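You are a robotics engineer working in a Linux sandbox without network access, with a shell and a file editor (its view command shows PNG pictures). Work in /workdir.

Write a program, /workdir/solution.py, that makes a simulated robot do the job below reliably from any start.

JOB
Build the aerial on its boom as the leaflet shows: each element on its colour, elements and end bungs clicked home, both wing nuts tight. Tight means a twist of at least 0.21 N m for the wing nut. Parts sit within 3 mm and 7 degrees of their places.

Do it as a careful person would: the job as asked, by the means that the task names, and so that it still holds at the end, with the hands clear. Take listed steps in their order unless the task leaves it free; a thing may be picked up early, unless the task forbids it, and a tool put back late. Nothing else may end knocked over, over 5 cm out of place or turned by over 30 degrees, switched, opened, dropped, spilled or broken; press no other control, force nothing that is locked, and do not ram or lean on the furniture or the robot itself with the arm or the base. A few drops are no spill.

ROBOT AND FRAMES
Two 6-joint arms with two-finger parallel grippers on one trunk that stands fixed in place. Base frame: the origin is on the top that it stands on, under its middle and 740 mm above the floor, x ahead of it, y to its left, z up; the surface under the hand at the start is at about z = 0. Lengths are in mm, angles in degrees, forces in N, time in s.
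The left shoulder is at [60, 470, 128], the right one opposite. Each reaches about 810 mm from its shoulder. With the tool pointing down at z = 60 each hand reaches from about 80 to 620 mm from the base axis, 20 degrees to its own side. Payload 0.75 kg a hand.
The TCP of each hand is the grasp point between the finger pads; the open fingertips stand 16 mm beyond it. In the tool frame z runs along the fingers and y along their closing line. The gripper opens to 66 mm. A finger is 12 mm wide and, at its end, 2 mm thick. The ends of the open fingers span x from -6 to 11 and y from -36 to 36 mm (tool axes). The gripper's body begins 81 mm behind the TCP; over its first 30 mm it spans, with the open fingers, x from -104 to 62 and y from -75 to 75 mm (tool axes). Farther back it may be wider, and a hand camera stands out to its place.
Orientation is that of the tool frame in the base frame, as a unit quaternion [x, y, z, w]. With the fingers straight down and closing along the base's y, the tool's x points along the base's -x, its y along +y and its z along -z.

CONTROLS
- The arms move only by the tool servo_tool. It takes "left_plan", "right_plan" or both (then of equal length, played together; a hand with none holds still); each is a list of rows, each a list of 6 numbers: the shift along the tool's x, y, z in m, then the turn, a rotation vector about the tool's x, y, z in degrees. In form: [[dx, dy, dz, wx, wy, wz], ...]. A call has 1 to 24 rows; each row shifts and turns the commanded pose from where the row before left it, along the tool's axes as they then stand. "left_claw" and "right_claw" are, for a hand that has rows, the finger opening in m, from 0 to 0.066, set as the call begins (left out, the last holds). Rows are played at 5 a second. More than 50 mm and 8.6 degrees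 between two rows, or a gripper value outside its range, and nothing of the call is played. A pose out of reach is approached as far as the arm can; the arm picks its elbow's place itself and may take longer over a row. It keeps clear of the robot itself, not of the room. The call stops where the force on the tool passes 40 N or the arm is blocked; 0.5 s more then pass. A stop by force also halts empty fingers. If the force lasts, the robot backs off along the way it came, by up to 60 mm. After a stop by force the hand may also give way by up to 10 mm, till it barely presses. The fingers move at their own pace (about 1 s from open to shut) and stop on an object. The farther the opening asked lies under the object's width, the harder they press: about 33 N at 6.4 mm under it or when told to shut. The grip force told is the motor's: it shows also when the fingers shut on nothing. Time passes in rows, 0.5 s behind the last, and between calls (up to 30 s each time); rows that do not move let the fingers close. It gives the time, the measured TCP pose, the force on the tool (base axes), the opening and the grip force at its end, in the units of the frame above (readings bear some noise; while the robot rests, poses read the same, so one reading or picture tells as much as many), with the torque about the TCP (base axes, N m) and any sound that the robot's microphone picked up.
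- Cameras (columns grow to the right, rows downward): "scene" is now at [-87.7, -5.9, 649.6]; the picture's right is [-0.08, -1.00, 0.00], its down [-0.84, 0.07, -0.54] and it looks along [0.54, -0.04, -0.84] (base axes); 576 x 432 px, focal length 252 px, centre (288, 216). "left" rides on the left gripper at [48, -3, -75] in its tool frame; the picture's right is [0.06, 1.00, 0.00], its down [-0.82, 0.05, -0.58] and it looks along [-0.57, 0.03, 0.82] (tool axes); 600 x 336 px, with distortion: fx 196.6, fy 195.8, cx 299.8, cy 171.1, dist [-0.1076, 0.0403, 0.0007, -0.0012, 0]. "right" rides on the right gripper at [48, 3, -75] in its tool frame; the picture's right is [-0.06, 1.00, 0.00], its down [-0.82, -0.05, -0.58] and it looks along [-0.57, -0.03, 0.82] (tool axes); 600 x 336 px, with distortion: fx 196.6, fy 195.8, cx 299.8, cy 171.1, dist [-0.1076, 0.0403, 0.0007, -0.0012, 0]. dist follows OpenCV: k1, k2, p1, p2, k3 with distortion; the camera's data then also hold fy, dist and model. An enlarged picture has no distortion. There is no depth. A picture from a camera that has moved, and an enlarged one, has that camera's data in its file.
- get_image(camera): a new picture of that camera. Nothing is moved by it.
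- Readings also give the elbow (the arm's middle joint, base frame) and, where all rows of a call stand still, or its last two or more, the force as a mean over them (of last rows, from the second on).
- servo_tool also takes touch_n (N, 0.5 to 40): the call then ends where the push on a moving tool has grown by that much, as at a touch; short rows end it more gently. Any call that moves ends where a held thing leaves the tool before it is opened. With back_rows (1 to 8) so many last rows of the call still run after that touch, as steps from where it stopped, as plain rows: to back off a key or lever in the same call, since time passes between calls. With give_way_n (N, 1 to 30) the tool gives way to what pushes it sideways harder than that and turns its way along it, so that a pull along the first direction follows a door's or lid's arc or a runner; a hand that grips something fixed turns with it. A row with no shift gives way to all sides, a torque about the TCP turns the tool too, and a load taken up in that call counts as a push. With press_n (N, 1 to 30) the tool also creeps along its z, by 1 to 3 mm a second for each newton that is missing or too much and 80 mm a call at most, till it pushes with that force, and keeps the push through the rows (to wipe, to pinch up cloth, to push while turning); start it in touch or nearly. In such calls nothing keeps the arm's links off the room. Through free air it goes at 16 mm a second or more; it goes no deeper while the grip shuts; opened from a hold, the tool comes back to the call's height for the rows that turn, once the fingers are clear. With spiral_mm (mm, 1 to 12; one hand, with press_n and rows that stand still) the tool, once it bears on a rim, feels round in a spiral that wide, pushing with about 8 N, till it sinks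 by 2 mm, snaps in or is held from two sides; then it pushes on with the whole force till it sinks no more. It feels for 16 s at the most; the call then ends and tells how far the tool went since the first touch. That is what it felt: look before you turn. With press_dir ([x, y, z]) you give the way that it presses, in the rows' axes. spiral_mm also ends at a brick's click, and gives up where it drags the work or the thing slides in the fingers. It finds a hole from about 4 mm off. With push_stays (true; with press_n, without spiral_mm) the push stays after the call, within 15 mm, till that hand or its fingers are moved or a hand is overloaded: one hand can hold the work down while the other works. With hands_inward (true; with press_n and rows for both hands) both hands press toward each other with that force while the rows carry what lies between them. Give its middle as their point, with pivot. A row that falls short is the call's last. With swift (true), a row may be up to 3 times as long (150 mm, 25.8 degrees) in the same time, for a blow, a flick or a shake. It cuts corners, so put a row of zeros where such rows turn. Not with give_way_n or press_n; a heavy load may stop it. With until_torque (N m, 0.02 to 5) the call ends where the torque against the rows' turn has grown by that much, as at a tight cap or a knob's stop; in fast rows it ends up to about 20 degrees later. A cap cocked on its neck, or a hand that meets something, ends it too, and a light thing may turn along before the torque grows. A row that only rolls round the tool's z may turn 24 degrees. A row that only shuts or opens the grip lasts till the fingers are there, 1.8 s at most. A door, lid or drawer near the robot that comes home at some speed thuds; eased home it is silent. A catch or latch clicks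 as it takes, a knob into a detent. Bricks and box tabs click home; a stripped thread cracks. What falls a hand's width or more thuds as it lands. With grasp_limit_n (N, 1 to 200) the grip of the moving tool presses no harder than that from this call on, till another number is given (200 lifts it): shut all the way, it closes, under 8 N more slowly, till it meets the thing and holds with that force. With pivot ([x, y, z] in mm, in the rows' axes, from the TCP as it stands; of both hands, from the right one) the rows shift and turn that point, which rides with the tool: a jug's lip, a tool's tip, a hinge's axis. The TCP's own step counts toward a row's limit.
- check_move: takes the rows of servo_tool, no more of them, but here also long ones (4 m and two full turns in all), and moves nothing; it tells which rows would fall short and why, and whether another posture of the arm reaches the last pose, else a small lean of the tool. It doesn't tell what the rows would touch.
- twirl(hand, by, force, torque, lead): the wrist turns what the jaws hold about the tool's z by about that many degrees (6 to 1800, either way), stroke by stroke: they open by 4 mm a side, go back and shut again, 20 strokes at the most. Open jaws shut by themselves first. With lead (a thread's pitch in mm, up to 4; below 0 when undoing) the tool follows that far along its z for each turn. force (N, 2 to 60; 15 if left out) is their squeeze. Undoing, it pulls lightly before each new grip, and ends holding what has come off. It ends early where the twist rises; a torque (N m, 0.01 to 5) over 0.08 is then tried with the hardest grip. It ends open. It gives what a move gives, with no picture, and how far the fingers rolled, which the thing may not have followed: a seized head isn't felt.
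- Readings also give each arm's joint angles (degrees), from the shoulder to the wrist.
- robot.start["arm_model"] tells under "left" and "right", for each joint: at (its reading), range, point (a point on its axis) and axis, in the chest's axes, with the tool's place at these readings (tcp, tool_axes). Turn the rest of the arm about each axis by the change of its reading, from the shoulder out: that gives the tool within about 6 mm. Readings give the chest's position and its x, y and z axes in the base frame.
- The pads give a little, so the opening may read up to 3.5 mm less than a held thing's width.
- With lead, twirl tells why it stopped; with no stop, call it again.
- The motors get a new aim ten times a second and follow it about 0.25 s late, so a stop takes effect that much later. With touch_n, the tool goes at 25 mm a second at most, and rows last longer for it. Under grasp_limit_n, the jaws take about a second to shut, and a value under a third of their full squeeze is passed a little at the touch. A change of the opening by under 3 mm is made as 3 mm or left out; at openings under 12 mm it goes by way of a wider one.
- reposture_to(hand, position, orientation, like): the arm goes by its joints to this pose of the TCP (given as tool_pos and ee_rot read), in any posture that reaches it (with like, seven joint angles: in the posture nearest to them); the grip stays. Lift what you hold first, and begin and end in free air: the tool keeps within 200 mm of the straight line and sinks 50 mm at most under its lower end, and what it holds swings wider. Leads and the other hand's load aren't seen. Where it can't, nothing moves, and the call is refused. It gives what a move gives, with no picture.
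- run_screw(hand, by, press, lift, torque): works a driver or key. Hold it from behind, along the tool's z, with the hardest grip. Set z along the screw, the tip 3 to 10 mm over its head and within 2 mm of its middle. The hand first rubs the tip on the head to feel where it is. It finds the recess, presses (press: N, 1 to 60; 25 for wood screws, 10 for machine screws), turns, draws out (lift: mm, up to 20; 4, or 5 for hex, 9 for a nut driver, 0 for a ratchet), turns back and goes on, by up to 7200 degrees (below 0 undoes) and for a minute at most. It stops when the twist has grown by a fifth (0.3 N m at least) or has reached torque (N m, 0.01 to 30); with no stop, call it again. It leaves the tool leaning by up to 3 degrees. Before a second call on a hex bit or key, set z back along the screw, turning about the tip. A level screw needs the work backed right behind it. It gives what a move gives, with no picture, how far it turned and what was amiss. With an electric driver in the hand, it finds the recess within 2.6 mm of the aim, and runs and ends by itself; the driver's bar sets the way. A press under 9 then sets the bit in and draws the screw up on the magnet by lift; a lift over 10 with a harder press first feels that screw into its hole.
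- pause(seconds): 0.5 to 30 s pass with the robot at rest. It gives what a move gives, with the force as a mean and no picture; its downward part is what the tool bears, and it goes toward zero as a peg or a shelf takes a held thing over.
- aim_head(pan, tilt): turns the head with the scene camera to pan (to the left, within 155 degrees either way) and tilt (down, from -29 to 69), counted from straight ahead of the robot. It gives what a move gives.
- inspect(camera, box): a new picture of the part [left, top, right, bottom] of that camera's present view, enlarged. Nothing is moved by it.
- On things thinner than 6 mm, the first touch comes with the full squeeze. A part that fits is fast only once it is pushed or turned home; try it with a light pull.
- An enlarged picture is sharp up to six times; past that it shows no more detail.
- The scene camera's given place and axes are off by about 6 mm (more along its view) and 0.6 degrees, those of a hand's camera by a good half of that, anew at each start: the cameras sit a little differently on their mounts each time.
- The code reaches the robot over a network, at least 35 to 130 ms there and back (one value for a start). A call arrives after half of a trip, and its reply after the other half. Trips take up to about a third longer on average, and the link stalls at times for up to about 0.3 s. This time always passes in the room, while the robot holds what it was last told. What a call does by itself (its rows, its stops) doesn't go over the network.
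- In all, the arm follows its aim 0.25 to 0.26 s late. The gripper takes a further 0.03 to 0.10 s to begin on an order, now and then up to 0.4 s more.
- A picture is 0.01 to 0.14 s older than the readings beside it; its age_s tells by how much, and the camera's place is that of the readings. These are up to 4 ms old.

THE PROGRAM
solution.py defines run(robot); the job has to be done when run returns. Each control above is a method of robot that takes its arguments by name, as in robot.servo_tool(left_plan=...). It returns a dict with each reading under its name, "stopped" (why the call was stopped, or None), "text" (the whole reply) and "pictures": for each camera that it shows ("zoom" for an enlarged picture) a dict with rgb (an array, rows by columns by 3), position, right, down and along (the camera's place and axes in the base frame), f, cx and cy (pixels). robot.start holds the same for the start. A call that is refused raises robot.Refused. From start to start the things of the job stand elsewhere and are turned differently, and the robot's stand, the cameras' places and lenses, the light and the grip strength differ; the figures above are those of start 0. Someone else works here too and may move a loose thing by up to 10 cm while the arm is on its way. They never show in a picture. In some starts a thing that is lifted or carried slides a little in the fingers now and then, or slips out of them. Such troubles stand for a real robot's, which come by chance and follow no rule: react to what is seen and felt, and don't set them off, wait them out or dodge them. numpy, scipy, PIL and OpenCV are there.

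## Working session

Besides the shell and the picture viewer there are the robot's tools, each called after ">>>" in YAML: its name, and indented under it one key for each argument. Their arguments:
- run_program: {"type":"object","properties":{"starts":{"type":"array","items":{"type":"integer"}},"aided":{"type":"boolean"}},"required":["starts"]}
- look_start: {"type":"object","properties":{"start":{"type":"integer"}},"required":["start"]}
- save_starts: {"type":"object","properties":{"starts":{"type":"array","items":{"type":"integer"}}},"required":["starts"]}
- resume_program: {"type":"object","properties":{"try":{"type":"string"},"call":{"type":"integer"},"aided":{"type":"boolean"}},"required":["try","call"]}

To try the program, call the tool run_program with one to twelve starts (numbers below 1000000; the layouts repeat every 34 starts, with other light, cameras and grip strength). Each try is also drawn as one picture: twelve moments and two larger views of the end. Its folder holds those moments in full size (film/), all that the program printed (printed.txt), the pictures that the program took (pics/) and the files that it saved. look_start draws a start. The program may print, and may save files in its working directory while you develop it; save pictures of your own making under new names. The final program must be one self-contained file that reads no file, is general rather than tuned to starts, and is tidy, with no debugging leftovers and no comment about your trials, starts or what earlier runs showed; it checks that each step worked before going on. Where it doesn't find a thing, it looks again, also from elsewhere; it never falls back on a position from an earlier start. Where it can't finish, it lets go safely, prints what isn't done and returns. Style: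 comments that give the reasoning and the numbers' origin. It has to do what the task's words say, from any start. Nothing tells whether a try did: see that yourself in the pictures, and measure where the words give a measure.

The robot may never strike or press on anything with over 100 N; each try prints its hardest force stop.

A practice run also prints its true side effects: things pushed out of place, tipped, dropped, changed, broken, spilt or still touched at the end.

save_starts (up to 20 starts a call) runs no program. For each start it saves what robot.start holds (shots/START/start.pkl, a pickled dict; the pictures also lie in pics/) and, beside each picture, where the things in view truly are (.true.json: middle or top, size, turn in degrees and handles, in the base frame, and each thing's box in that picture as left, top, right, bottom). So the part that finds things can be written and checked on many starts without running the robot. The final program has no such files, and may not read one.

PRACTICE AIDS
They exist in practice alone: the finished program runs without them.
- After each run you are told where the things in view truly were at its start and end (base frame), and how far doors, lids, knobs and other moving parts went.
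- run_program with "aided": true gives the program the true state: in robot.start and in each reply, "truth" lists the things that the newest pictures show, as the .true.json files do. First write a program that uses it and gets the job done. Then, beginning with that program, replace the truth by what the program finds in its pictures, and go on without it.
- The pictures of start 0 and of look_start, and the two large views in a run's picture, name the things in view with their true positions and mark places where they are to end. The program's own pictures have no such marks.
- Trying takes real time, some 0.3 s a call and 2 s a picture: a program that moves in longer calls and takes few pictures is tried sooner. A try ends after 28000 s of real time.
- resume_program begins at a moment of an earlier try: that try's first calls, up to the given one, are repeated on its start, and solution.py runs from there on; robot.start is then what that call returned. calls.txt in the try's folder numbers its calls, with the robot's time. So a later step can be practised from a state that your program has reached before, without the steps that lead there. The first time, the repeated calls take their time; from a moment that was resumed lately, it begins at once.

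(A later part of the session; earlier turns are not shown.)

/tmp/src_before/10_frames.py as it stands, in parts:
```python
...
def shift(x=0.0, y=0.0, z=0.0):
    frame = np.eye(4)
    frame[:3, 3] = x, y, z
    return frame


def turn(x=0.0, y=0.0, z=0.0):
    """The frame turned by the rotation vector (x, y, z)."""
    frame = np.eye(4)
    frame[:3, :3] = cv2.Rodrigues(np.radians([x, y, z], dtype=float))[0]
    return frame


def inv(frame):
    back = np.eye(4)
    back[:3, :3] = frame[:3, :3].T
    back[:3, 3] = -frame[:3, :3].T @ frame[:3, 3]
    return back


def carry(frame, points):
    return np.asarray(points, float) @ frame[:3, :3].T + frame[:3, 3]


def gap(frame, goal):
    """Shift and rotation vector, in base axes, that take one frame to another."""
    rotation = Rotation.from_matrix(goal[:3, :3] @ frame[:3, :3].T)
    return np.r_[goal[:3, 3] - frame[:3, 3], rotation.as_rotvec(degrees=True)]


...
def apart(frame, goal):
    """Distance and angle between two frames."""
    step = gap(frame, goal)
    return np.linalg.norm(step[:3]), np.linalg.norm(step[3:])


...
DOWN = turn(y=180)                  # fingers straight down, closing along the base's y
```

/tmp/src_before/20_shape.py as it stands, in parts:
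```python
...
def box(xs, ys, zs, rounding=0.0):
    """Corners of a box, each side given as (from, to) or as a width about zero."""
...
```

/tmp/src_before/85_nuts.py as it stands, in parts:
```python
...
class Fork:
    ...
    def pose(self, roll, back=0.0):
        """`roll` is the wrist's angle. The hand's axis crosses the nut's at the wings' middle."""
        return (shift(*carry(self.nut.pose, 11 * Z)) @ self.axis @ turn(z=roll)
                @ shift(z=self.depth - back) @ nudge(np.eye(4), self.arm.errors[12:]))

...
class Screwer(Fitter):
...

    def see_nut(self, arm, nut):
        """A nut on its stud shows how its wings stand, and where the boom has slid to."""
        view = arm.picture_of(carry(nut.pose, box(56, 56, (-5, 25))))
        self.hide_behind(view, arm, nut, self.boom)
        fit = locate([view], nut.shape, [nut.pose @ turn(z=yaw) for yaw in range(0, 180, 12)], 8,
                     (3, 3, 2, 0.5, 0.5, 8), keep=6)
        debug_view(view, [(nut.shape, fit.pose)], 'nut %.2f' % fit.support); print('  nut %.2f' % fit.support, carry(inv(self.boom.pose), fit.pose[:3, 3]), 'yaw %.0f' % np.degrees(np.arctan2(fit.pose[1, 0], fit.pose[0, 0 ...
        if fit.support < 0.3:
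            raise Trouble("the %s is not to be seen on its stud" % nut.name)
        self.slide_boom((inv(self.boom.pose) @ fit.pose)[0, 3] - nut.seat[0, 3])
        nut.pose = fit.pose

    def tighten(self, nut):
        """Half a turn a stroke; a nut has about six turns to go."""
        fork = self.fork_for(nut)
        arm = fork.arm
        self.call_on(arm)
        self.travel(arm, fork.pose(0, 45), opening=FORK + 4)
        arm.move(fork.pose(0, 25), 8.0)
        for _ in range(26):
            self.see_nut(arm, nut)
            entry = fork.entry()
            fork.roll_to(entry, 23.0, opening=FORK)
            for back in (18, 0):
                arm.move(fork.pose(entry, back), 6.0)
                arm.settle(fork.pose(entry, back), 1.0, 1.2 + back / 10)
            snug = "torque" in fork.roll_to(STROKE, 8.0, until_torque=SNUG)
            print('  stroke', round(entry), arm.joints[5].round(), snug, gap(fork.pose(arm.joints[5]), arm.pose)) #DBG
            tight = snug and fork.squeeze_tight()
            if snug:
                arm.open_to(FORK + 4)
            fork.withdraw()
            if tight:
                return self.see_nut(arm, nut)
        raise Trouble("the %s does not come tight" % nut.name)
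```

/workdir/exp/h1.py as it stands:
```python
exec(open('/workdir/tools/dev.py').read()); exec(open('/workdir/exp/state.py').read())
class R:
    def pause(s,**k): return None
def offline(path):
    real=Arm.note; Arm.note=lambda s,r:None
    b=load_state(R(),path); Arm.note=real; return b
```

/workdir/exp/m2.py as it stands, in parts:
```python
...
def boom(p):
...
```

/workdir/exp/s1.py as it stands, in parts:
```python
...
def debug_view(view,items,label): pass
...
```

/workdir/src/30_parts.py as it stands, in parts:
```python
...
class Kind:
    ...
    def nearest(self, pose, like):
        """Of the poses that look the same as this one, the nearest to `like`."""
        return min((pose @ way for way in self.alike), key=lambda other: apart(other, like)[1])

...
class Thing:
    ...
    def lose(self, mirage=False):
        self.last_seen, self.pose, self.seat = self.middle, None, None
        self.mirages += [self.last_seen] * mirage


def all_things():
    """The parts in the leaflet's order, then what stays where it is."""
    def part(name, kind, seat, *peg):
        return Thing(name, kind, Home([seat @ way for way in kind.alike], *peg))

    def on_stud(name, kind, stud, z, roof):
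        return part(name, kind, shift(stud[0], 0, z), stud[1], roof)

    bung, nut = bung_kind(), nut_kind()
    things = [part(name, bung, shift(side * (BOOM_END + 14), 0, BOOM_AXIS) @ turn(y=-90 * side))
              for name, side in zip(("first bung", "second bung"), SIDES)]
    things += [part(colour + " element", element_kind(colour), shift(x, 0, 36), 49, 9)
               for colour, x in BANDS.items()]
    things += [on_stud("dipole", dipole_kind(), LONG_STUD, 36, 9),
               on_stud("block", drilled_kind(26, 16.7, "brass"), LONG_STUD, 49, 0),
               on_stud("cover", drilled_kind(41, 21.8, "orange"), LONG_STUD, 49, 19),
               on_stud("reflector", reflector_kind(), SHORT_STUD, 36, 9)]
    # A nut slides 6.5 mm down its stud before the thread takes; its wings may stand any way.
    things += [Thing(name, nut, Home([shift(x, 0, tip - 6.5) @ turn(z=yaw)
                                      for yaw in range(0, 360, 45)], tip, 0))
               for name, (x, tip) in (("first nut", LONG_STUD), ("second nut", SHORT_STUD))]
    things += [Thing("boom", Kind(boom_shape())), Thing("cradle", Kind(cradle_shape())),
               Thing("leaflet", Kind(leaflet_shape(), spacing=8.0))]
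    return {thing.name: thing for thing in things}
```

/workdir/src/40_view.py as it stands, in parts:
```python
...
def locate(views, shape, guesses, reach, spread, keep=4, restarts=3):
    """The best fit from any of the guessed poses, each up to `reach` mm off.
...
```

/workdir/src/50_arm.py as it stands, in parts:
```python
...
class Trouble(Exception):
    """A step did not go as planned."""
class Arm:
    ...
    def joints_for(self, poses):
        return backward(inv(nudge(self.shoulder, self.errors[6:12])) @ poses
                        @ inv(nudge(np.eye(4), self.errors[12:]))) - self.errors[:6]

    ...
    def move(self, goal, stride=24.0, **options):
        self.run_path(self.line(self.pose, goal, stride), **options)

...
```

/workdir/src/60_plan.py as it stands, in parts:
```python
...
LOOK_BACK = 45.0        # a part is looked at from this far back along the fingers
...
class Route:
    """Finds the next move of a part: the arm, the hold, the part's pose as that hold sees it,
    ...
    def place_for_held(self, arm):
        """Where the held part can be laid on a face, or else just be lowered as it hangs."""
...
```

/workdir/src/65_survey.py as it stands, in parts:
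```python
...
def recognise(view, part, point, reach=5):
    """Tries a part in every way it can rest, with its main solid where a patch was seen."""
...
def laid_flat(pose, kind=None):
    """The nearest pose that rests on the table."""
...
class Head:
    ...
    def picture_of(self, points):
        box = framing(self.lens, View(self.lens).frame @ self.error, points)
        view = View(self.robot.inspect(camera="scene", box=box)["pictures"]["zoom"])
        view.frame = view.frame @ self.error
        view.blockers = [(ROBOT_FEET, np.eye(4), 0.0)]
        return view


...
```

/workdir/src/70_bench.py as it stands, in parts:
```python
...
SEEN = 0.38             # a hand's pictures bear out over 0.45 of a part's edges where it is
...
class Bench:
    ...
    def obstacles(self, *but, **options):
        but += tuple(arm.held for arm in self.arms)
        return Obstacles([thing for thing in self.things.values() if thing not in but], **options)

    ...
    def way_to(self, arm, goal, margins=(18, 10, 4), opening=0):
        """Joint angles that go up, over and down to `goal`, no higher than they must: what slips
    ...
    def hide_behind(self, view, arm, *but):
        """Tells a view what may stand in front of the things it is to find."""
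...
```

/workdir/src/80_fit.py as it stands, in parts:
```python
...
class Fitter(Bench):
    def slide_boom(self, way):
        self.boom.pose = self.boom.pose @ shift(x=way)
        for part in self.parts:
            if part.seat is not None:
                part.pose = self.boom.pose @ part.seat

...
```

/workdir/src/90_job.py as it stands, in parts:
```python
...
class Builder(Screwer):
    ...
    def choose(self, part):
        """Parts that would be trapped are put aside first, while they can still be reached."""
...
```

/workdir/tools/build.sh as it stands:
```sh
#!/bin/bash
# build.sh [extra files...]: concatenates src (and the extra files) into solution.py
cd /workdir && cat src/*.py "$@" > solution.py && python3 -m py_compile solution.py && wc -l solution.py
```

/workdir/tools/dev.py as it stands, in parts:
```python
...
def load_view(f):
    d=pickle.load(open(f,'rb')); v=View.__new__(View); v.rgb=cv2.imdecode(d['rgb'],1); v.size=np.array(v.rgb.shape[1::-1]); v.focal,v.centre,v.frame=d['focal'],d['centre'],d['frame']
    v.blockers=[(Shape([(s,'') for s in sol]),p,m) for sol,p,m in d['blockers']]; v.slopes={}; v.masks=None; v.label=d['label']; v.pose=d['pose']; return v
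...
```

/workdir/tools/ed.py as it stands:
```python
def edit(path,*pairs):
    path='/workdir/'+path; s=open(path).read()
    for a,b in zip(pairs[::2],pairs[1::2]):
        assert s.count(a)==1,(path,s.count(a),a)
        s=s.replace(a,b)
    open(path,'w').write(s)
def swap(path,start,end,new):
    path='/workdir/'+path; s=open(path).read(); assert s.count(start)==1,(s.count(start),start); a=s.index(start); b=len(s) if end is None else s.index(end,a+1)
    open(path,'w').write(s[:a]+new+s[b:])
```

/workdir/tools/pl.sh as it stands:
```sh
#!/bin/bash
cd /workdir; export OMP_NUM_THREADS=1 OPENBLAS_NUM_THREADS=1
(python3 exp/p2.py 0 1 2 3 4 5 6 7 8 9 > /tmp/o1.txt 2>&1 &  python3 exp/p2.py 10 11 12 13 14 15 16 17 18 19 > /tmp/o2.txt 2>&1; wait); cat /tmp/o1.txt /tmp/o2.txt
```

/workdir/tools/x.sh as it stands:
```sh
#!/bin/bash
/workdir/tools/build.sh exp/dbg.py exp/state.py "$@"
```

```bash
cd /workdir; cat > /tmp/e.py <<'E'
exec(open('/workdir/tools/ed.py').read())
swap('src/85_nuts.py','    def see_nut(self, arm, nut):','    def tighten','''    def see_nut(self, arm, nut):
        """A nut on its stud shows how its wings stand, and where the boom has slid to."""
        for _ in range(2):
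            view = arm.picture_of(carry(nut.pose, box(56, 56, (-5, 25))))
            self.hide_behind(view, arm, nut, self.boom)
            fit = locate([view], nut.shape, [nut.pose @ turn(z=yaw) for yaw in range(0, 180, 12)], 8,
                         (3, 3, 2, 0.5, 0.5, 8), keep=6)
            debug_view(view, [(nut.shape, fit.pose)], 'nut %.2f' % fit.support); print('  nut %.2f' % fit.support, carry(inv(self.boom.pose), fit.pose[:3, 3]), 'yaw %.0f' % np.degrees(np.arctan2(fit.pose[1, 0], fit.pose[0, 0]))) #DBG
            if fit.support > SEEN:
                self.slide_boom((inv(self.boom.pose) @ fit.pose)[0, 3] - nut.seat[0, 3])
                nut.pose = fit.pose
                return
            arm.move(arm.pose @ shift(z=-20), 8.0)
        nut.lose()
        raise Trouble("the %s is not on its stud" % nut.name)

''')
E
python3 /tmp/e.py; tools/x.sh; time tools/pl.sh
```

```text
2380 solution.py
0 29 moves 26s 1bu:r10>(302,-140) 1bu:r0* 2bu:l12>(170,40) 2bu:l10>(180,33) 2bu:l0* red:r10>(500,-500) red:r0* yel:r0* gre:r12>(506,-189) gre:r10>(440,-410) gre:r0* blu:r12>(212,-200) blu:r10>(200,-200) blu:r0* whi:r22>(260,-428) whi:r11>(260,-440) whi:r0* ref:l5>(243,92) dip:l0>(260,-20) dip:r0* blo:r0* cov:r0* ref:l0* 1nu:r12>(170,-70) 1nu:r29>(170,-80) 1nu:r0* 2nu:r17>(495,-282) 2nu:r29>(170,-80) 2nu:l0*
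1 26 moves 19s 1bu:l10>(127,100) 1bu:r5* 2bu:l10>(270,123) 2bu:l5* gre:r12~>(272,-140) blo:r10>(260,160) cov:l0>(170,100) red:r0* yel:r10~>(500,-260) yel:r0* gre:r10>(260,-140) gre:r0* blu:r11>(110,-230) blu:r0* whi:l12>(159,-14) whi:r10>(170,-20) whi:r0* dip:l0* blo:l0* cov:l0* ref:l0* 1nu:r12>(470,-310) 1nu:r29>(230,-80) 1nu:l0* 2nu:r29>(200,-80) 2nu:l0*
2 25 moves 21s 1bu:r10>(133,50) 1bu:r0* 2bu:r10>(150,-43) 2bu:l0* blo:l10>(440,100) 1nu:r35>(140,-40) 2nu:r17>(110,90) red:r10>(470,-500) red:r0* yel:r10>(230,-200) yel:r0* gre:r10>(440,-320) gre:r0* blu:r0* whi:r17>(230,-368) whi:r11>(230,-380) whi:r0* dip:l0* blo:l0* cov:r0* ref:l0* 1nu:r29>(140,-50) 1nu:r0* 2nu:l29>(110,100) 2nu:l0*
3 25 moves 23s 1bu:r11>(260,-127) 1bu:r5* 2bu:l10>(260,142) 2bu:l0* blo:r0>(230,-80) 1nu:r43f>(174,32) red:r10>(320,-470) red:r0* yel:r10>(260,-290) yel:r0* gre:r24f~>(506,-279) gre:r11>(500,-290) gre:r0* blu:r10>(500,-350) blu:r0* whi:r0* dip:l0* blo:l0* cov:r0>(230,-80) cov:l0* ref:l5* 1nu:l11>(140,40) 1nu:l0* 2nu:r11>(140,-80) 2nu:l0*
4 27 moves 25s 1bu:l10>(300,33) 1bu:r5* 2bu:l10>(260,142) 2bu:l0* gre:r24f~>(194,-30) red:r10>(500,-380) red:r0* yel:r12>(459,-194) yel:r10>(500,-170) yel:r0* gre:l10>(200,-20) gre:r0* blu:r10>(320,-470) blu:r0* whi:r11>(170,-290) whi:r0* dip:l0* blo:r0>(200,-50) blo:l0* cov:r10~>(230,-80) cov:l0* ref:l5* 1nu:r11>(200,-80) 1nu:l0* 2nu:r12>(500,-250) 2nu:r29>(230,-80) 2nu:l0*
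5 27 moves 30s 1bu:l10>(163,89) 1bu:r0* 2bu:r10>(163,20) 2bu:l0* blo:r0>(170,10) 2nu:r12>(207,95) red:r10>(290,-320) red:r0* yel:r10>(140,-170) yel:r0* gre:r12>(270,-164) gre:r11>(260,-170) gre:r0* blu:r11>(440,-350) blu:r0* whi:r11>(110,-260) whi:r0* dip:l2f~>(290,130) dip:l0* blo:l0* cov:r10>(140,-80) cov:l0* ref:l0* 1nu:r11>(200,-50) 1nu:l0* 2nu:l11>(170,100) 2nu:l0*
6 28 moves 23s 1bu:r10>(260,-122) 1bu:r0* ref:l0>(418,206) 2bu:l10>(159,-86) 2bu:l0* cov:r0>(200,-110) red:r11>(260,-440) red:r0* yel:r10>(500,-410) yel:r0* gre:r10>(500,-320) gre:r0* blu:r12>(480,-494) blu:r11>(470,-500) blu:r0* whi:r10>(170,-260) whi:r0* dip:l0>(230,70) dip:r0* blo:r0* cov:r0* ref:l0* 1nu:r24f>(200,-149) 1nu:r11>(200,-140) 1nu:r0* 2nu:r12>(225,-312) 2nu:r29>(170,-80) 2nu:l0*
7 27 moves 29s 1bu:r10>(240,46) 1bu:r0* 2bu:l10>(133,-30) 2bu:l0* blo:r0>(140,40) red:r11>(380,-350) red:r0* yel:r12>(434,-159) yel:r10>(410,-350) yel:r0* gre:r12>(242,-260) gre:r10>(230,-260) gre:r0* blu:r11>(230,-350) blu:r0* whi:r10>(470,-230) whi:r0* dip:l0~* blo:l0* cov:r0>(110,-110) cov:l0* ref:l0* 1nu:r29>(110,-110) 1nu:l0* 2nu:r39f>(230,-370) 2nu:r11>(140,-80) 2nu:l0*
8 27 moves 26s 1bu:l10>(103,-60) 1bu:r0* 2bu:l12>(170,40) 2bu:l10>(176,80) 2bu:l0* gre:r32f~>(210,-104) blo:r0>(410,-20) red:r10>(320,-500) red:r0* yel:r11>(110,-260) yel:r0* gre:r10>(170,-200) gre:r0* blu:r10>(440,-410) blu:r0* whi:r12>(386,-279) whi:r11>(380,-290) whi:r0* dip:l0* blo:r0* cov:r0* ref:l0* 1nu:r22f>(380,-250) 1nu:r11>(380,-260) 1nu:r0* 2nu:r11>(110,-80) 2nu:l0*
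9 27 moves 23s 1bu:l10>(159,93) 1bu:r5* 2bu:r10>(223,80) 2bu:l0* red:r11>(200,-320) red:r0* yel:r0* gre:r14f>(392,-350) gre:r11>(380,-350) gre:r0* blu:r17>(506,-369) blu:r10>(500,-380) blu:r0* whi:r12>(266,-489) whi:r11>(260,-500) whi:r0* dip:l6f~>(470,160) dip:l0* blo:l0* cov:r0>(230,-80) cov:l0* ref:l0* 1nu:r12>(470,-280) 1nu:r11>(230,-80) 1nu:l0* 2nu:r29>(200,-80) 2nu:l0*
10 26 moves 24s 1bu:r10>(260,-127) 1bu:r5* 2bu:r10>(236,-60) 2bu:l5* blo:r0>(200,-80) cov:r0>(230,-230) 1nu:r25f>(170,60) red:r10>(410,-380) red:r0* yel:r11>(260,-500) yel:r0* gre:r10>(470,-350) gre:r0* blu:r10>(470,-500) blu:r0* whi:r10>(260,-380) whi:r0* dip:l0* blo:r0* cov:r0* ref:l5* 1nu:l11>(170,100) 1nu:l0* 2nu:r14f>(470,-280) 2nu:r11>(200,-80) 2nu:l0*
11 28 moves 24s 1bu:l10>(210,63) 1bu:r5* 2bu:r10>(240,3) 2bu:l0* gre:r17>(272,-20) 1nu:r12>(170,-250) red:r12>(350,-512) red:r10>(380,-500) red:r0* yel:r10>(500,-380) yel:r0* gre:l10>(260,-20) gre:r0* blu:r11>(320,-500) blu:r0* whi:r10>(290,-410) whi:r0* dip:l0>(200,70) dip:r0* blo:l0>(260,70) blo:r0* cov:r0* ref:l0* 1nu:r11>(170,-260) 1nu:r0* 2nu:r25f>(410,-490) 2nu:r29>(170,-80) 2nu:l0*
12 25 moves 15s 1bu:l10>(110,112) 1bu:r5* 2bu:l10>(210,153) 2bu:l0* gre:l32f~>(134,29) red:r10>(260,-290) red:r0* yel:r10>(410,-320) yel:r0* gre:l11>(140,40) gre:r0* blu:r41f~>(212,-140) blu:r10>(200,-140) blu:r0* whi:r11>(350,-500) whi:r0* dip:l0* blo:l0* cov:r0>(110,-110) cov:l0* ref:l0* 1nu:r29>(170,-80) 1nu:l0* 2nu:r11>(110,-110) 2nu:l0*
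13 26 moves 21s 1bu:r10>(163,-9) 1bu:r0* 2bu:r10>(242,-80) 2bu:l0* cov:r0>(440,-290) 1nu:r17>(140,0) red:r12>(242,-230) red:r10>(230,-230) red:r0* yel:r11>(350,-440) yel:r0* gre:r10>(500,-410) gre:r0* blu:r22>(122,-260) blu:r11>(110,-260) blu:r0* whi:r10>(320,-500) whi:r0* dip:l0* blo:r0* cov:r0* ref:l0* 1nu:l11>(140,40) 1nu:l0* 2nu:r29>(170,-80) 2nu:l0*
14 25 moves 18s 1bu:r10>(260,-97) 1bu:r5* 2bu:r10>(270,-26) 2bu:l0* gre:r32f~>(272,-20) red:r12>(510,-494) red:r11>(500,-500) red:r0* yel:r11>(320,-470) yel:r0* gre:l10>(260,-20) gre:r0* whi:r10>(470,-500) whi:r0* dip:l0>(260,70) dip:r0* blo:r10~>(470,-380) blo:r0* cov:r0* ref:l5* 1nu:r32f>(225,-252) 1nu:r29>(230,-260) 1nu:r0* 2nu:r29>(170,-80) 2nu:l0*
15 29 moves 29s 1bu:r10>(110,-152) 1bu:r0* 2bu:l11>(180,93) 2bu:l0* cov:l0>(110,100) red:r12>(122,-200) red:r10>(110,-200) red:r0* yel:r12>(170,-158) yel:r10>(140,-170) yel:r0* gre:r17>(374,-309) gre:r10>(380,-320) gre:r0* blu:r12~>(182,-230) blu:r10>(170,-230) blu:r0* whi:r12>(260,-398) whi:r11>(260,-410) whi:r0* dip:l0* blo:r0* cov:l0* ref:l0* 1nu:r12>(410,-430) 1nu:r11>(410,-440) 1nu:r0* 2nu:r11>(110,-80) 2nu:l0*
16 24 moves 16s 1bu:l10>(260,57) 1bu:r0* 2bu:r10>(193,20) 2bu:l0* red:r10>(440,-500) red:r0* yel:r0* gre:r17>(506,-279) gre:r10>(500,-290) gre:r0* blu:r11>(260,-470) blu:r0* whi:r11>(440,-380) whi:r0* dip:l0* blo:l0* cov:r11>(200,-80) cov:l0* ref:l0* 1nu:r29~>(200,-80) 1nu:l0* 2nu:r17>(110,-70) 2nu:r11>(110,-80) 2nu:l0*
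17 25 moves 25s 1bu:r10>(260,-127) 1bu:r5* 2bu:l10>(240,-56) 2bu:l0* whi:r0>(470,-350) 2nu:r12>(230,-149) red:r10>(290,-470) red:r0* yel:r10>(440,-470) yel:r0* gre:r17>(464,-219) gre:r10>(290,-260) gre:r0* blu:r11>(350,-500) blu:r0* whi:r0* dip:l0>(170,100) dip:r0* blo:r0* cov:r0* ref:l0* 1nu:r29>(140,-80) 1nu:r0* 2nu:r11>(170,-80) 2nu:l0*
18 25 moves 19s 1bu:l10>(240,63) 1bu:r5* 2bu:l11>(270,-26) 2bu:l0* 2nu:r12>(140,-220) red:r10>(350,-500) red:r0* yel:r10~>(260,-140) yel:r0* gre:r12>(390,-404) gre:r11>(380,-410) gre:r0* blu:r11>(470,-440) blu:r0* whi:r11>(230,-380) whi:r0* dip:l0* blo:r0* cov:l0* ref:l0* 1nu:r12>(225,-192) 1nu:r29>(230,-200) 1nu:r0* 2nu:r11>(200,-80) 2nu:l0*
19 27 moves 20s 1bu:r11>(260,-67) 1bu:r5* 2bu:l10>(270,3) 2bu:l0* 2nu:r17>(195,-102) red:r10>(230,-320) red:r0* yel:r12>(470,-398) yel:r10>(470,-410) yel:r0* gre:r10>(350,-470) gre:r0* blu:r11>(500,-500) blu:r0* whi:r11>(260,-440) whi:r0* dip:l0>(260,10) dip:r0* blo:r0* cov:l0>(260,70) cov:r0* ref:l0* 1nu:r40f>(130,-260) 1nu:r29>(140,-260) 1nu:r0* 2nu:r29>(170,-80) 2nu:l0*
real	4m30.568s
user	8m7.981s
sys	0m1.334s
```

```bash
cd /workdir; cat > /tmp/t.py <<'E'
exec(open('/workdir/exp/h1.py').read())
def debug_view(*a): pass
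b=offline('/workdir/runs/039_start16/state945.pkl'); nut=b.things['first nut']
v=load_view('/workdir/runs/039_start16/v230.pkl'); p=laid_flat(v.pose,nut.kind); print(p, apart(p,v.pose))
nut.pose=p
v=load_view('/workdir/runs/039_start16/v231.pkl')
fit=locate([v],nut.shape,[nut.pose],18,nut.kind.resting_spread); print(fit.support,gap(nut.pose,fit.pose))
o=recognise(v,nut,carry(nut.pose,nut.kind.core.mean(0)),18); print(o.support,gap(nut.pose,nut.kind.nearest(o.pose,nut.pose)))
for a in b.arms: a.joints=a.joints_for(shift(250,470*a.sign,300)@DOWN)
nut.pose=fit.pose; moved,m=b.choose(nut); print(moved.name,m.arm.side,[h is m.hold for h in nut.kind.holds].index(True),m.put, b.way_to(m.arm,m.taken@m.hold.tool@shift(z=-LOOK_BACK)) is not None)
# fallback placing
b=offline('/workdir/runs/039_start19/'+sorted(glob.glob('/workdir/runs/039_start19/state*.pkl'),key=lambda f:int(f.split('state')[-1][:-4]))[-1].split('/')[-1])
for a in b.arms:
    if a.held is not None:
        a.held.pose=a.pose@a.grip; t=time.time(); pl=Route(b.arms,a.held,b.obstacles(),2).place_for_held(a); print(a.side,a.held.name,pl,time.time()-t, pl@inv(a.grip))
E
python3 /tmp/t.py; tools/x.sh; free -m
```

```text
[[   0.95   -0.29   -0.12  238.76]
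 [  -0.12    0.04   -0.99 -135.12]
 [   0.29    0.96    0.      6.8 ]
 [   0.      0.      0.      1.  ]] (np.float64(0.5555041495116931), np.float64(4.842294508266816))
0.6674374191631348 [-0.95  1.27  1.75  0.51 -0.09  0.13]
0.6800512413480517 [-0.86  1.31  1.72  0.49 -0.24 -0.16]
first nut right 17 [[   0.87   -0.      0.5   195.47]
 [   0.5     0.     -0.87 -132.16]
 [   0.      1.      0.      6.8 ]
 [   0.      0.      0.      1.  ]] True
left second nut [[  0.25  -0.02   0.97 251.24]
 [  0.09   1.    -0.   400.  ]
 [ -0.96   0.09   0.25  12.79]
 [  0.     0.     0.     1.  ]] 0.09038281440734863 [[ -1.    -0.    -0.   273.61]
 [  0.     1.     0.   408.93]
 [ -0.    -0.    -1.    35.93]
 [  0.     0.     0.     1.  ]]
2380 solution.py
               total        used        free      shared  buff/cache   available
Mem:            3984         385        3537          13         289        3599
Swap:              0           0           0
```

>>> run_program:
  starts: [16,19,9,8]
  aided: true

```text
start 16: the program ran to its end; ended at 2912 s after 1622 calls; force stops 0; side effects: none; picture: runs/040_start16/film.png
truly, at the start (base frame, mm): loop dipole middle [166.0, 268.0, 9.0], turned -4.0 degrees; brass matching block middle [469.0, 215.0, 9.0], turned 87.0 degrees; orange rain cover middle [156.0, -302.0, 11.0], turned -71.0 degrees; three-rod reflector middle [493.0, 352.0, 42.0], turned -72.0 degrees; red element middle [463.0, -505.0, 9.0], turned -105.0 degrees; yellow element middle [362.0, -303.0, 12.0], turned -93.0 degrees; green element middle [595.0, -321.0, 9.0], turned 13.0 degrees; blue element middle [236.0, -508.0, 9.0], turned 9.0 degrees; white element middle [439.0, -384.0, 9.0], turned 68.0 degrees; wing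 nut middle [318.0, -162.0, 7.0], turned -38.0 degrees; wing nut middle [103.0, -97.0, 7.0], turned -141.0 degrees; black end bung middle [250.0, 110.0, 12.0], turned -123.0 degrees; black end bung middle [202.0, -23.0, 12.0], turned -108.0 degrees; aerial boom middle [378.0, -10.0, 56.0], turned -90.0 degrees; leaflet middle [656.0, 30.0, 133.0], turned -94.0 degrees
truly, at the end (base frame, mm): loop dipole middle [378.0, 57.0, 45.0], turned -90.0 degrees; brass matching block middle [377.0, 57.0, 57.0], turned -90.0 degrees; orange rain cover middle [378.0, 57.0, 60.0], turned 90.0 degrees; three-rod reflector middle [378.0, 157.0, 78.0], turned -90.0 degrees; red element middle [378.0, -10.0, 48.0], turned -90.0 degrees; yellow element middle [378.0, -57.0, 48.0], turned 90.0 degrees; green element middle [378.0, -104.0, 48.0], turned 90.0 degrees; blue element middle [378.0, -151.0, 48.0], turned -90.0 degrees; white element middle [378.0, -198.0, 48.0], turned -90.0 degrees; wing nut middle [378.0, 58.0, 80.0], turned 103.0 degrees; wing nut middle [378.0, 173.0, 57.0], turned 49.0 degrees; black end bung middle [378.0, -253.0, 37.0], turned 15.0 degrees; black end bung middle [378.0, 232.0, 37.0], turned 0.0 degrees
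 0.03  0.43 -1.75] [0.08 0.01 0.07]
[v277]  boom 0.33 [ 0.11  0.39 -1.75] [0.08 0.01 0.07]
  peck [0. 0.] [-0.3   0.35  1.86  0.15  0.16  0.15] past entry 4.6 [-0.4  0.9  7.7]
[v278]  grip second nut 0.59 [ 0.34  0.07 -0.08 -0.19 -0.28 -1.51] 12.2
  push [-0.09  0.36  1.65 -0.08 -0.09  0.16] [-1.45  1.11 14.89]
  aerial 0.55 [ 0.35 -0.14 -0.39] [-0.32  0.07  0.43]
[v279]  boom 0.92 [ 0.35 -0.24 -0.34] [-0.32  0.07  0.42]
  fork left 12 0
[v280]  nut 0.79 [-184.03   -0.76   53.61] yaw -88
  stroke -130 160.0 False [ 0.09  0.35  1.24 -0.1  -0.03  0.12]
[v281]  nut 0.69 [-183.05    1.02   53.62] yaw 25
  stroke -62 160.0 False [-0.79  0.08  1.03  0.   -0.03  0.05]
[v282]  nut 0.70 [-183.2     0.81   53.8 ] yaw 24
  stroke -61 160.0 False [-0.48  0.38  0.64 -0.01 -0.13  0.08]
[v283]  nut 0.74 [-183.11    1.12   53.38] yaw 25
  stroke -62 159.0 False [-0.39  0.26  0.77  0.23 -0.24 -0.17]
[v284]  nut 0.70 [-183.88    0.63   53.02] yaw -156
  stroke -61 160.0 False [-0.67 -0.13  0.24 -0.21  0.18  0.4 ]
[v285]  nut 0.69 [-183.02    1.13   52.66] yaw -156
  stroke -61 159.0 False [-0.68  0.55  0.29  0.01 -0.07  0.21]
[v286]  nut 0.69 [-183.39    0.9    52.41] yaw 24
  stroke -61 160.0 False [-1.13 -0.14 -0.56  0.01 -0.04  0.15]
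[v287]  nut 0.70 [-183.23    1.12   52.  ] yaw 24
  stroke -61 159.0 False [-0.44 -0.47  0.55 -0.21  0.12  0.41]
[v288]  nut 0.66 [-183.25    0.55   51.89] yaw 24
  stroke -61 160.0 False [ 0.03 -0.23  0.16 -0.19  0.27  0.5 ]
[v289]  nut 0.67 [-182.93    1.05   51.45] yaw 25
  stroke -62 160.0 False [-1.17  0.41 -0.5   0.26  0.18  0.08]
[v290]  nut 0.69 [-183.1     1.49   50.84] yaw -154
  stroke -62 159.0 False [-2.08 -0.29 -0.28  0.16  0.27  0.1 ]
[v291]  nut 0.70 [-183.52    1.18   50.59] yaw -156
  stroke -61 97.0 True [-1.17 -1.5   1.37 -0.03 -0.03  0.05]
   twist 102.0 0.33 7.9 [-4.3  -0.13 -0.03] [-1.22 -1.14  1.17 -0.11  0.25 -0.03]
   twist 107.0 0.33 7.9 [-4.71 -0.9   6.47] [-1.37 -1.11  0.9  -0.06 -0.01 -0.16]
   twist 113.0 0.32 7.9 [-5.85 -0.84  9.21] [-1.55 -1.12  0.94 -0.02  0.   -0.19]
   twist 119.0 0.35 8.3 [-9.34  1.03  9.64] [-1.54 -1.14  1.09 -0.16  0.13 -0.01]
   twist 125.0 0.42 8.3 [-12.45   2.03   5.02] [-1.36 -1.15  1.34 -0.06  0.14 -0.07]
   twist 131.0 0.42 8.6 [-13.91   2.47  14.76] [-1.3  -1.08  1.18 -0.23  0.15  0.13]
   twist 138.0 0.41 9.4 [-11.88  -0.67  10.1 ] [-0.07 -0.91  0.93 -0.28 -0.01  0.27]
[v292]  nut 0.64 [-180.12    1.1    51.13] yaw -131
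STATE 1622 wall 2805 cpu 246 sim 2912
The aerial is built.

start 19: the program ran to its end; ended at 3210 s after 1909 calls; force stops 0; side effects: none; picture: runs/040_start19/film.png
truly, at the start (base frame, mm): loop dipole middle [464.0, 400.0, 9.0], turned 64.0 degrees; brass matching block middle [253.0, -204.0, 9.0], turned 33.0 degrees; orange rain cover middle [307.0, 139.0, 11.0], turned -49.0 degrees; three-rod reflector middle [291.0, 240.0, 42.0], turned 87.0 degrees; red element middle [376.0, -643.0, 9.0], turned 6.0 degrees; yellow element middle [382.0, -389.0, 9.0], turned 64.0 degrees; green element middle [332.0, -478.0, 9.0], turned -98.0 degrees; blue element middle [531.0, -588.0, 9.0], turned -165.0 degrees; white element middle [205.0, -473.0, 9.0], turned 15.0 degrees; wing nut middle [437.0, -275.0, 7.0], turned -111.0 degrees; wing nut middle [120.0, -277.0, 7.0], turned -94.0 degrees; black end bung middle [315.0, 29.0, 12.0], turned -74.0 degrees; black end bung middle [259.0, -69.0, 12.0], turned -64.0 degrees; aerial boom middle [378.0, -110.0, 56.0], turned -90.0 degrees; leaflet middle [623.0, -141.0, 133.0], turned -100.0 degrees
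truly, at the end (base frame, mm): loop dipole middle [378.0, -31.0, 45.0], turned -91.0 degrees; brass matching block middle [378.0, -31.0, 57.0], turned -91.0 degrees; orange rain cover middle [378.0, -32.0, 60.0], turned 89.0 degrees; three-rod reflector middle [433.0, 37.0, 61.0], turned 180.0 degrees; red element middle [378.0, -99.0, 48.0], turned -90.0 degrees; yellow element middle [378.0, -146.0, 48.0], turned 90.0 degrees; green element middle [378.0, -193.0, 48.0], turned -90.0 degrees; blue element middle [377.0, -240.0, 48.0], turned 90.0 degrees; white element middle [377.0, -287.0, 48.0], turned 90.0 degrees; wing nut middle [378.0, -31.0, 80.0], turned 130.0 degrees; wing nut middle [381.0, 70.0, 56.0], turned 86.0 degrees; black end bung middle [377.0, -341.0, 37.0], turned 0.0 degrees; black end bung middle [378.0, 144.0, 37.0], turned 180.0 degrees; tool block middle [368.0, 770.0, 35.0], turned 0.0 degrees
] 0.19 0.0
[v502]  search second nut [ 312. -152.] 0.2 0.04
[v503]  search second nut [ 319. -209.] 0.17 0.07
[v504]  search second nut [ 416. -265.] 0.25 0.04
[v505]  search second nut [ 361. -266.] 0.21 0.0
[v506]  search second nut [ 324. -266.] 0.19 0.05
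[v507]  search second nut [ 464. -321.] 0.2 0.04
[v508]  search second nut [ 323. -322.] 0.16 0.0
[v509]  search second nut [445.  60.] 0.19 0.19
[v510]  search second nut [388. 150.] 0.32 0.0
[v511]  search second nut [361.  51.] 0.06 0.0
[v512]  search second nut [439. -72.] 0.09 0.0
[v513]  search second nut [310.  50.] 0.12 0.1
[v514]  search second nut [309.  14.] 0.2 0.16
[v515]  search second nut [ 453. -144.] 0.24 0.12
[v516]  search second nut [ 345. -243.] 0.22 0.06
[v517]  search second nut [ 324. -243.] 0.23 0.08
[v518]  search second nut [ 439. -147.] 0.17 0.08
[v519]  search second nut [ 418. -204.] 0.22 0.01
[v520]  search second nut [ 348. -204.] 0.17 0.07
[v521]  search second nut [ 325. -205.] 0.2 0.0
[v522]  search second nut [ 322. -262.] 0.17 0.07
[v523]  search second nut [495.  83.] 0.32 0.32
[v524]  search second nut [449.  70.] 0.35 0.27
[v525]  search second nut [401. 152.] 0.41 0.31
[v526]  search second nut [465. -48.] 0.35 0.24
[v527]  search second nut [360.  70.] 0.34 0.11
[v528]  search second nut [358.  39.] 0.37 0.18
[v529]  search second nut [354.   9.] 0.34 0.0
[v530]  search second nut [353. -15.] 0.33 0.17
[v531]  search second nut [ 467. -105.] 0.29 0.14
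[v532]  search second nut [ 474. -156.] 0.27 0.15
[v533]  search second nut [292. -28.] 0.33 0.13
[v534]  search second nut [ 347. -105.] 0.22 0.06
[v535]  search second nut [ 356. -155.] 0.39 0.0
[v536]  search second nut [ 467. -207.] 0.24 0.13
[v537]  search second nut [ 356. -206.] 0.31 0.07
[v538]  search second nut [ 472. -257.] 0.27 0.09
[v539]  search second nut [ 443. -257.] 0.31 0.0
[v540]  search second nut [ 360. -256.] 0.32 0.11
[v541]  search second nut [ 354. -307.] 0.44 0.3
[v542]  search second nut [140. 430.] 0.23 0.0
[v543]  search second nut [100. 389.] 0.41 0.0
[v544]  search second nut [ 33. 382.] 0.11 0.0
[v545]  search second nut [ 105. -396.] 0.21 0.0
[v546]  search second nut [  93. -388.] 0.18 0.0
[v547]  search second nut [ 134. -425.] 0.34 0.0
[v548]  search second nut [ 141. -438.] 0.18 0.0
[v549]  search second nut [  45. -709.] 0.23 0.23
Trying again: the second nut is not to be found
Stopped: the second nut can't be fitted
STATE 1909 wall 3108 cpu 568 sim 3210
Not done: second nut

start 9: the program ran to its end; ended at 1467 s after 890 calls; force stops 1, the hardest at 42 N; side effects: none; picture: runs/040_start9/film.png
truly, at the start (base frame, mm): 
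truly, at the end (base frame, mm): loop dipole middle [424.0, 139.0, 9.0], turned -72.0 degrees; brass matching block middle [218.0, -53.0, 9.0], turned 146.0 degrees; orange rain cover middle [273.0, -197.0, 11.0], turned 178.0 degrees; three-rod reflector middle [377.0, 426.0, 42.0], turned 64.0 degrees; red element middle [377.0, -13.0, 48.0], turned -89.0 degrees; yellow element middle [377.0, -60.0, 48.0], turned 90.0 degrees; green element middle [377.0, -107.0, 48.0], turned -90.0 degrees; blue element middle [377.0, -154.0, 48.0], turned -90.0 degrees; white element middle [253.0, -507.0, 9.0], turned -120.0 degrees; wing nut middle [449.0, -284.0, 7.0], turned 126.0 degrees; wing nut middle [363.0, -505.0, 7.0], turned -5.0 degrees; black end bung middle [377.0, 229.0, 37.0], turned 128.0 degrees; black end bung middle [377.0, -255.0, 37.0], turned 0.0 degrees
 2.92 -0.02 -0.32  0.14]
STATE 658 wall 1087 cpu 167 sim 1190
MOVE 665 white element right 11 move [ 261. -499.   12.] [ 260. -500.]
[v167]  spot white element 0.81 [-0.21 -0.6  -0.09 -0.47  0.26 -0.17]
[v168]  spot white element 0.83 [-0.04  0.35 -0.8  -0.64  0.78  0.03]
  closed 0.0 22 [-11.81 -19.02  24.24   1.42  -1.09   0.18]
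Trying again: the fingers missed the white element
STATE 699 wall 1114 cpu 169 sim 1236
MOVE 707 white element right 11 move [ 260. -499.   11.] [ 260. -500.]
[v169]  spot white element 0.83 [ 0.38 -0.38  0.49  0.03 -0.43 -0.05]
[v170]  spot white element 0.83 [-0.27  0.41 -0.64 -0.25  0.58  0.06]
  closed 0.0 22 [-11.   -17.26  23.26   0.51  -0.27   0.37]
Trying again: the fingers missed the white element
STATE 741 wall 1142 cpu 171 sim 1285
MOVE 749 white element right 10 move [ 260. -499.   11.] [ 260. -500.]
[v171]  spot white element 0.63 [-0.74 -0.77 -1.62  0.24 -0.79 -0.08]
[v172]  spot white element 0.71 [-0.11  0.03 -0.01  0.64  0.05  0.58]
  closed 0.0 22 [ -9.31 -14.08  19.02  -0.58  -0.06  -0.34]
Trying again: the fingers missed the white element
STATE 783 wall 1170 cpu 173 sim 1332
MOVE 790 white element right 10 move [ 260. -500.    9.] [ 260. -500.]
[v173]  spot white element 0.65 [ 0.22 -0.25  0.21 -0.05 -0.58 -0.88]
[v174]  spot white element 0.7 [ 0.02  0.52 -0.19  0.39  0.5   1.03]
  closed 0.0 22 [-11.08 -16.02  19.11   0.16   0.03  -0.64]
Trying again: the fingers missed the white element
STATE 824 wall 1198 cpu 175 sim 1378
MOVE 831 white element right 22 move [ 260. -499.    9.] [ 266. -490.]
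[v175]  spot white element 0.7 [ 1.13  1.91  2.46  0.44 -0.04 -0.52]
[v176]  spot white element 0.72 [-0.15 -0.34 -0.22  0.52  0.24 -0.38]
  closed 21.3 22 [-0.49 -0.21 -0.1  -0.04  0.2   0.09]
[v177]  grip white element 0.61 [-0.08  0.08 -0.17  0.14 -0.24 -0.12] 21.3
[v178]  grip white element 0.6 [-0.02 -0.01  0.15 -0.13 -0.22 -0.05] 21.3
[v179]  spot white element 0.71 [ 0.73  0.63  2.61  0.48 -0.3   0.69]
STATE 847 wall 1226 cpu 178 sim 1412
MOVE 854 white element right 11 move [ 261. -499.   11.] [ 260. -500.]
[v180]  spot white element 0.82 [-0.54 -2.12  0.45 -0.8   0.15 -0.12]
[v181]  spot white element 0.83 [ 0.25  0.49 -1.05 -0.88  0.77  0.  ]
  closed 0.0 22 [-11.27 -17.7   22.5    1.81  -0.96   0.21]
Trying again: the fingers missed the white element
Stopped: the white element can't be fitted
STATE 890 wall 1259 cpu 180 sim 1466
Not done: white element, dipole, block, cover, reflector, first nut, second nut

start 8: the program ran to its end; ended at 2700 s after 1567 calls; force stops 0; side effects: none; picture: runs/040_start8/film.png
truly, at the start (base frame, mm): 
truly, at the end (base frame, mm): loop dipole middle [277.0, 64.0, 45.0], turned -90.0 degrees; orange rain cover middle [278.0, 65.0, 60.0], turned 90.0 degrees; three-rod reflector middle [278.0, 163.0, 78.0], turned -90.0 degrees; red element middle [278.0, -3.0, 48.0], turned -90.0 degrees; yellow element middle [278.0, -50.0, 48.0], turned 90.0 degrees; green element middle [278.0, -97.0, 48.0], turned -90.0 degrees; blue element middle [278.0, -144.0, 48.0], turned -90.0 degrees; white element middle [277.0, -191.0, 48.0], turned -90.0 degrees; wing nut middle [278.0, 65.0, 80.0], turned 153.0 degrees; wing nut middle [161.0, 224.0, 11.0], turned -173.0 degrees; black end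 bung middle [278.0, 239.0, 37.0], turned 180.0 degrees; black end bung middle [277.0, -246.0, 37.0], turned 180.0 degrees
   push [-0.4  -0.41  2.23 -0.07  0.03 -0.29] [-2.23  2.    0.45]
[v287]  grip second nut 0.39 [ -8.8    1.02 -14.06   2.86  58.11   1.99] 11.8
Trying again: the second nut can't be mounted as it is held
[v288]  grip second nut 0.4 [-0.17  0.   -0.04  0.15 -0.79  0.63] 11.8
[v289]  grip second nut 0.42 [  4.72   6.33   1.85  -0.85   0.42 -22.  ] 11.8
[v290]  spot second nut 0.4 [ 8.12  4.2  -9.84  2.31 57.15 -4.41]
STATE 1405 wall 2233 cpu 274 sim 2427
MOVE 1413 second nut left 10 move [156. 224.  11.] [140. 250.]
[v291]  spot second nut 0.28 [-3.65  5.81  5.66 87.19 19.93  4.4 ]
Trying again: the second nut is not where it was
STATE 1421 wall 2255 cpu 277 sim 2457
[v292]  search second nut [ 95. 390.] 0.33 0.0
[v293]  search second nut [ 81. 385.] 0.19 0.0
[v294]  search second nut [135. 432.] 0.2 0.0
[v295]  search second nut [  80. -389.] 0.0 0.0
[v296]  search second nut [  94. -393.] 0.3 0.0
[v297]  search second nut [ 133. -439.] 0.14 0.0
[v298]  search second nut [  11. -662.] 0.09 0.09
[v299]  search second nut [323. -93.] 0.34 0.34
[v300]  search second nut [ 241. -643.] 0.13 0.13
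[v301]  search second nut [ 263. -641.] 0.22 0.22
[v302]  search second nut [158. 224.] 0.24 0.16
[v303]  search second nut [ 95. 390.] 0.31 0.0
[v304]  search second nut [ 81. 385.] 0.19 0.0
[v305]  search second nut [135. 432.] 0.19 0.0
[v306]  search second nut [  94. -393.] 0.29 0.0
[v307]  search second nut [ 133. -439.] 0.13 0.0
[v308]  search second nut [  11. -662.] 0.07 0.01
Trying again: the second nut is not to be found
STATE 1496 wall 2350 cpu 292 sim 2583
[v309]  search second nut [156. 224.] 0.24 0.17
[v310]  search second nut [ 95. 390.] 0.32 0.0
[v311]  search second nut [135. 432.] 0.2 0.0
[v312]  search second nut [  94. -393.] 0.25 0.0
[v313]  search second nut [ 133. -439.] 0.14 0.0
[v314]  search second nut [  11. -662.] 0.11 0.11
[v315]  search second nut [ 240. -643.] 0.14 0.14
[v316]  search second nut [252. -89.] 0.27 0.27
[v317]  search second nut [ 251. -146.] 0.3 0.3
[v318]  search second nut [158. 226.] 0.16 0.05
[v319]  search second nut [157. 225.] 0.26 0.12
[v320]  search second nut [ 95. 390.] 0.33 0.0
[v321]  search second nut [135. 432.] 0.16 0.0
[v322]  search second nut [  94. -393.] 0.27 0.0
[v323]  search second nut [ 133. -439.] 0.14 0.0
[v324]  search second nut [  11. -662.] 0.12 0.12
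Trying again: the second nut is not to be found
Stopped: the second nut can't be fitted
STATE 1567 wall 2439 cpu 308 sim 2700
Not done: second nut
```

```bash
cd /workdir; for s in 16 19 9 8; do echo == $s; grep -n "MOVE\|Trying\|seat \|fork\|gone" runs/040_start$s/printed.txt | cut -c1-130 | awk 'NR<=75'; done | grep -v "^[0-9]*:MOVE.*\(bung\|element\)" | head -150
```

```text
== 16
242:MOVE 648 dipole left 0 mount [154. 275.   9.] mount
260:[v166]  seat dipole 0.61 [-0.09  0.42 -0.54  0.23  0.26 -0.06]
262:MOVE 701 block left 0 mount [455. 221.   8.] mount
277:[v174]  seat block 0.86 [-0.58 -0.34  0.23  0.2   0.96  0.05]
279:MOVE 741 cover right 11 move [ 145. -297.   11.] [200. -80.]
287:MOVE 767 cover left 0 mount [199. -79.  12.] mount
301:[v187]  seat cover 0.84 [ 0.17 -0.27  0.14 -0.63 -0.34  0.5 ]
303:MOVE 811 reflector left 0 mount [477. 357.  42.] mount
317:[v195]  seat reflector 0.71 [-0.41 -0.56 -3.82 -0.25 -0.48 -0.25]
319:MOVE 847 first nut right 29 move [ 307. -156.    7.] [200. -80.]
327:MOVE 874 first nut left 0 mount [199. -79.  10.] mount
341:  fork left 0 0
380:MOVE 1102 second nut right 17 move [ 91. -91.   7.] [110. -71.]
388:MOVE 1131 second nut right 28 move [111. -79.   8.] [110. -80.]
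392:Trying again: the second nut is hemmed in
394:MOVE 1157 second nut right 35 move [110. -77.   9.] [110. -71.]
402:MOVE 1186 second nut right 35 move [113. -80.   9.] [110. -71.]
410:MOVE 1213 second nut right 10 move [107. -81.   9.] [110. -80.]
418:MOVE 1239 second nut left 0 mount [111. -80.   9.] mount
439:Trying again: the second nut can't be mounted as it is held
444:MOVE 1336 second nut left 0 mount [466. 288.  11.] mount
469:Trying again: the second nut does not go home
474:MOVE 1418 second nut left 28 move [227. 216.   9.] [230. 220.]
482:MOVE 1448 second nut left 5 mount [230. 221.  10.] mount
495:  fork left 12 0
== 19
131:MOVE 318 first nut right 17 move [ 441. -274.    7.] [ 230. -311.]
276:MOVE 735 dipole left 0 mount [464. 400.   9.] [260.  10.]
284:MOVE 765 dipole right 0 mount [262.  10.  11.] mount
300:[v196]  seat dipole 0.66 [-0.75 -0.72  0.02 -0.21  0.45 -0.19]
302:MOVE 809 block right 0 mount [ 256. -203.    8.] mount
319:[v204]  seat block 0.91 [-0.34  0.16  0.2   0.14  0.97 -0.32]
321:MOVE 852 cover left 0 mount [309. 139.  11.] [260.  70.]
329:  gone reflector 0.0
331:MOVE 881 cover right 0 mount [261.  68.  13.] mount
364:Trying again: the cover does not go home
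369:MOVE 995 cover right 0 mount [260.  71.  12.] mount
383:[v233]  seat cover 0.9 [ 0.45  0.42 -0.51  0.13  0.03 -0.25]
385:MOVE 1040 reflector left 0 mount [346. 312.  42.] mount
399:[v241]  seat reflector 0.73 [-0.46  0.22 -3.43 -0.13 -0.09 -0.16]
401:MOVE 1076 first nut right 35 move [ 234. -319.    7.] [ 230. -311.]
409:MOVE 1100 first nut right 10 move [ 228. -317.   10.] [ 230. -320.]
417:MOVE 1124 first nut right 0 mount [ 230. -321.   10.] mount
431:  fork right 0 0
465:MOVE 1322 second nut right 29 move [ 123. -276.    7.] [ 140. -110.]
473:MOVE 1352 second nut left 0 mount [ 141. -109.   12.] mount
490:Trying again: the second nut can't be mounted as it is held
495:MOVE 1428 second nut left 0 mount [470. 189.  10.] mount
512:  fork left 12 0
515:Trying again: the second nut is not on its stud
605:MOVE 1622 second nut left 11 move [513.  87.   9.] [500. 130.]
607:Trying again: the second nut is not where it was
690:Trying again: the second nut is not to be found
774:Trying again: the second nut is not to be found
== 9
175:Trying again: the yellow element does not go home
263:Trying again: the fingers missed the white element
269:Trying again: the fingers missed the white element
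275:Trying again: the fingers missed the white element
281:Trying again: the fingers missed the white element
295:Trying again: the fingers missed the white element
== 8
151:MOVE 372 block right 0 mount [ 359. -154.    8.] [410. -20.]
153:Trying again: the block is not where it was
274:MOVE 757 dipole left 0 mount [275. 445.   9.] mount
291:[v197]  seat dipole 0.68 [-0.84  1.18 -0.14 -0.28  0.46  0.05]
293:MOVE 808 block right 0 mount [ 409. -236.    8.] mount
307:[v205]  seat block 0.92 [ 0.3   0.68  1.4   0.17 -0.19  0.4 ]
309:MOVE 853 cover right 0 mount [  91. -149.   11.] [ 110. -110.]
317:MOVE 879 cover left 0 mount [ 110. -111.   12.] mount
331:[v218]  seat cover 0.87 [ 0.33  0.64  0.72  0.2  -0.18  0.46]
333:MOVE 922 reflector left 0 mount [ 14. 195.  42.] mount
348:[v226]  seat reflector 0.74 [-0.27 -0.04 -1.72  0.14 -0.07  0.28]
350:MOVE 963 first nut right 12 move [422. -79.   7.] [ 415. -162.]
358:MOVE 999 first nut right 36 free [ 411. -171.    8.] [ 405. -162.]
366:MOVE 1024 first nut right 29 move [ 411. -171.    7.] [ 110. -110.]
374:MOVE 1054 first nut left 0 mount [ 109. -110.   11.] mount
387:  fork left 0 0
424:MOVE 1259 second nut right 11 move [ 185. -486.    7.] [ 110. -110.]
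432:MOVE 1286 second nut left 0 mount [ 112. -109.   11.] mount
443:Trying again: the second nut can't be mounted as it is held
448:MOVE 1334 second nut left 10 move [139. 219.  12.] [140. 250.]
456:MOVE 1361 second nut left 0 mount [139. 250.  11.] mount
469:Trying again: the second nut can't be mounted as it is held
474:MOVE 1413 second nut left 10 move [156. 224.  11.] [140. 250.]
476:Trying again: the second nut is not where it was
495:Trying again: the second nut is not to be found
513:Trying again: the second nut is not to be found
```

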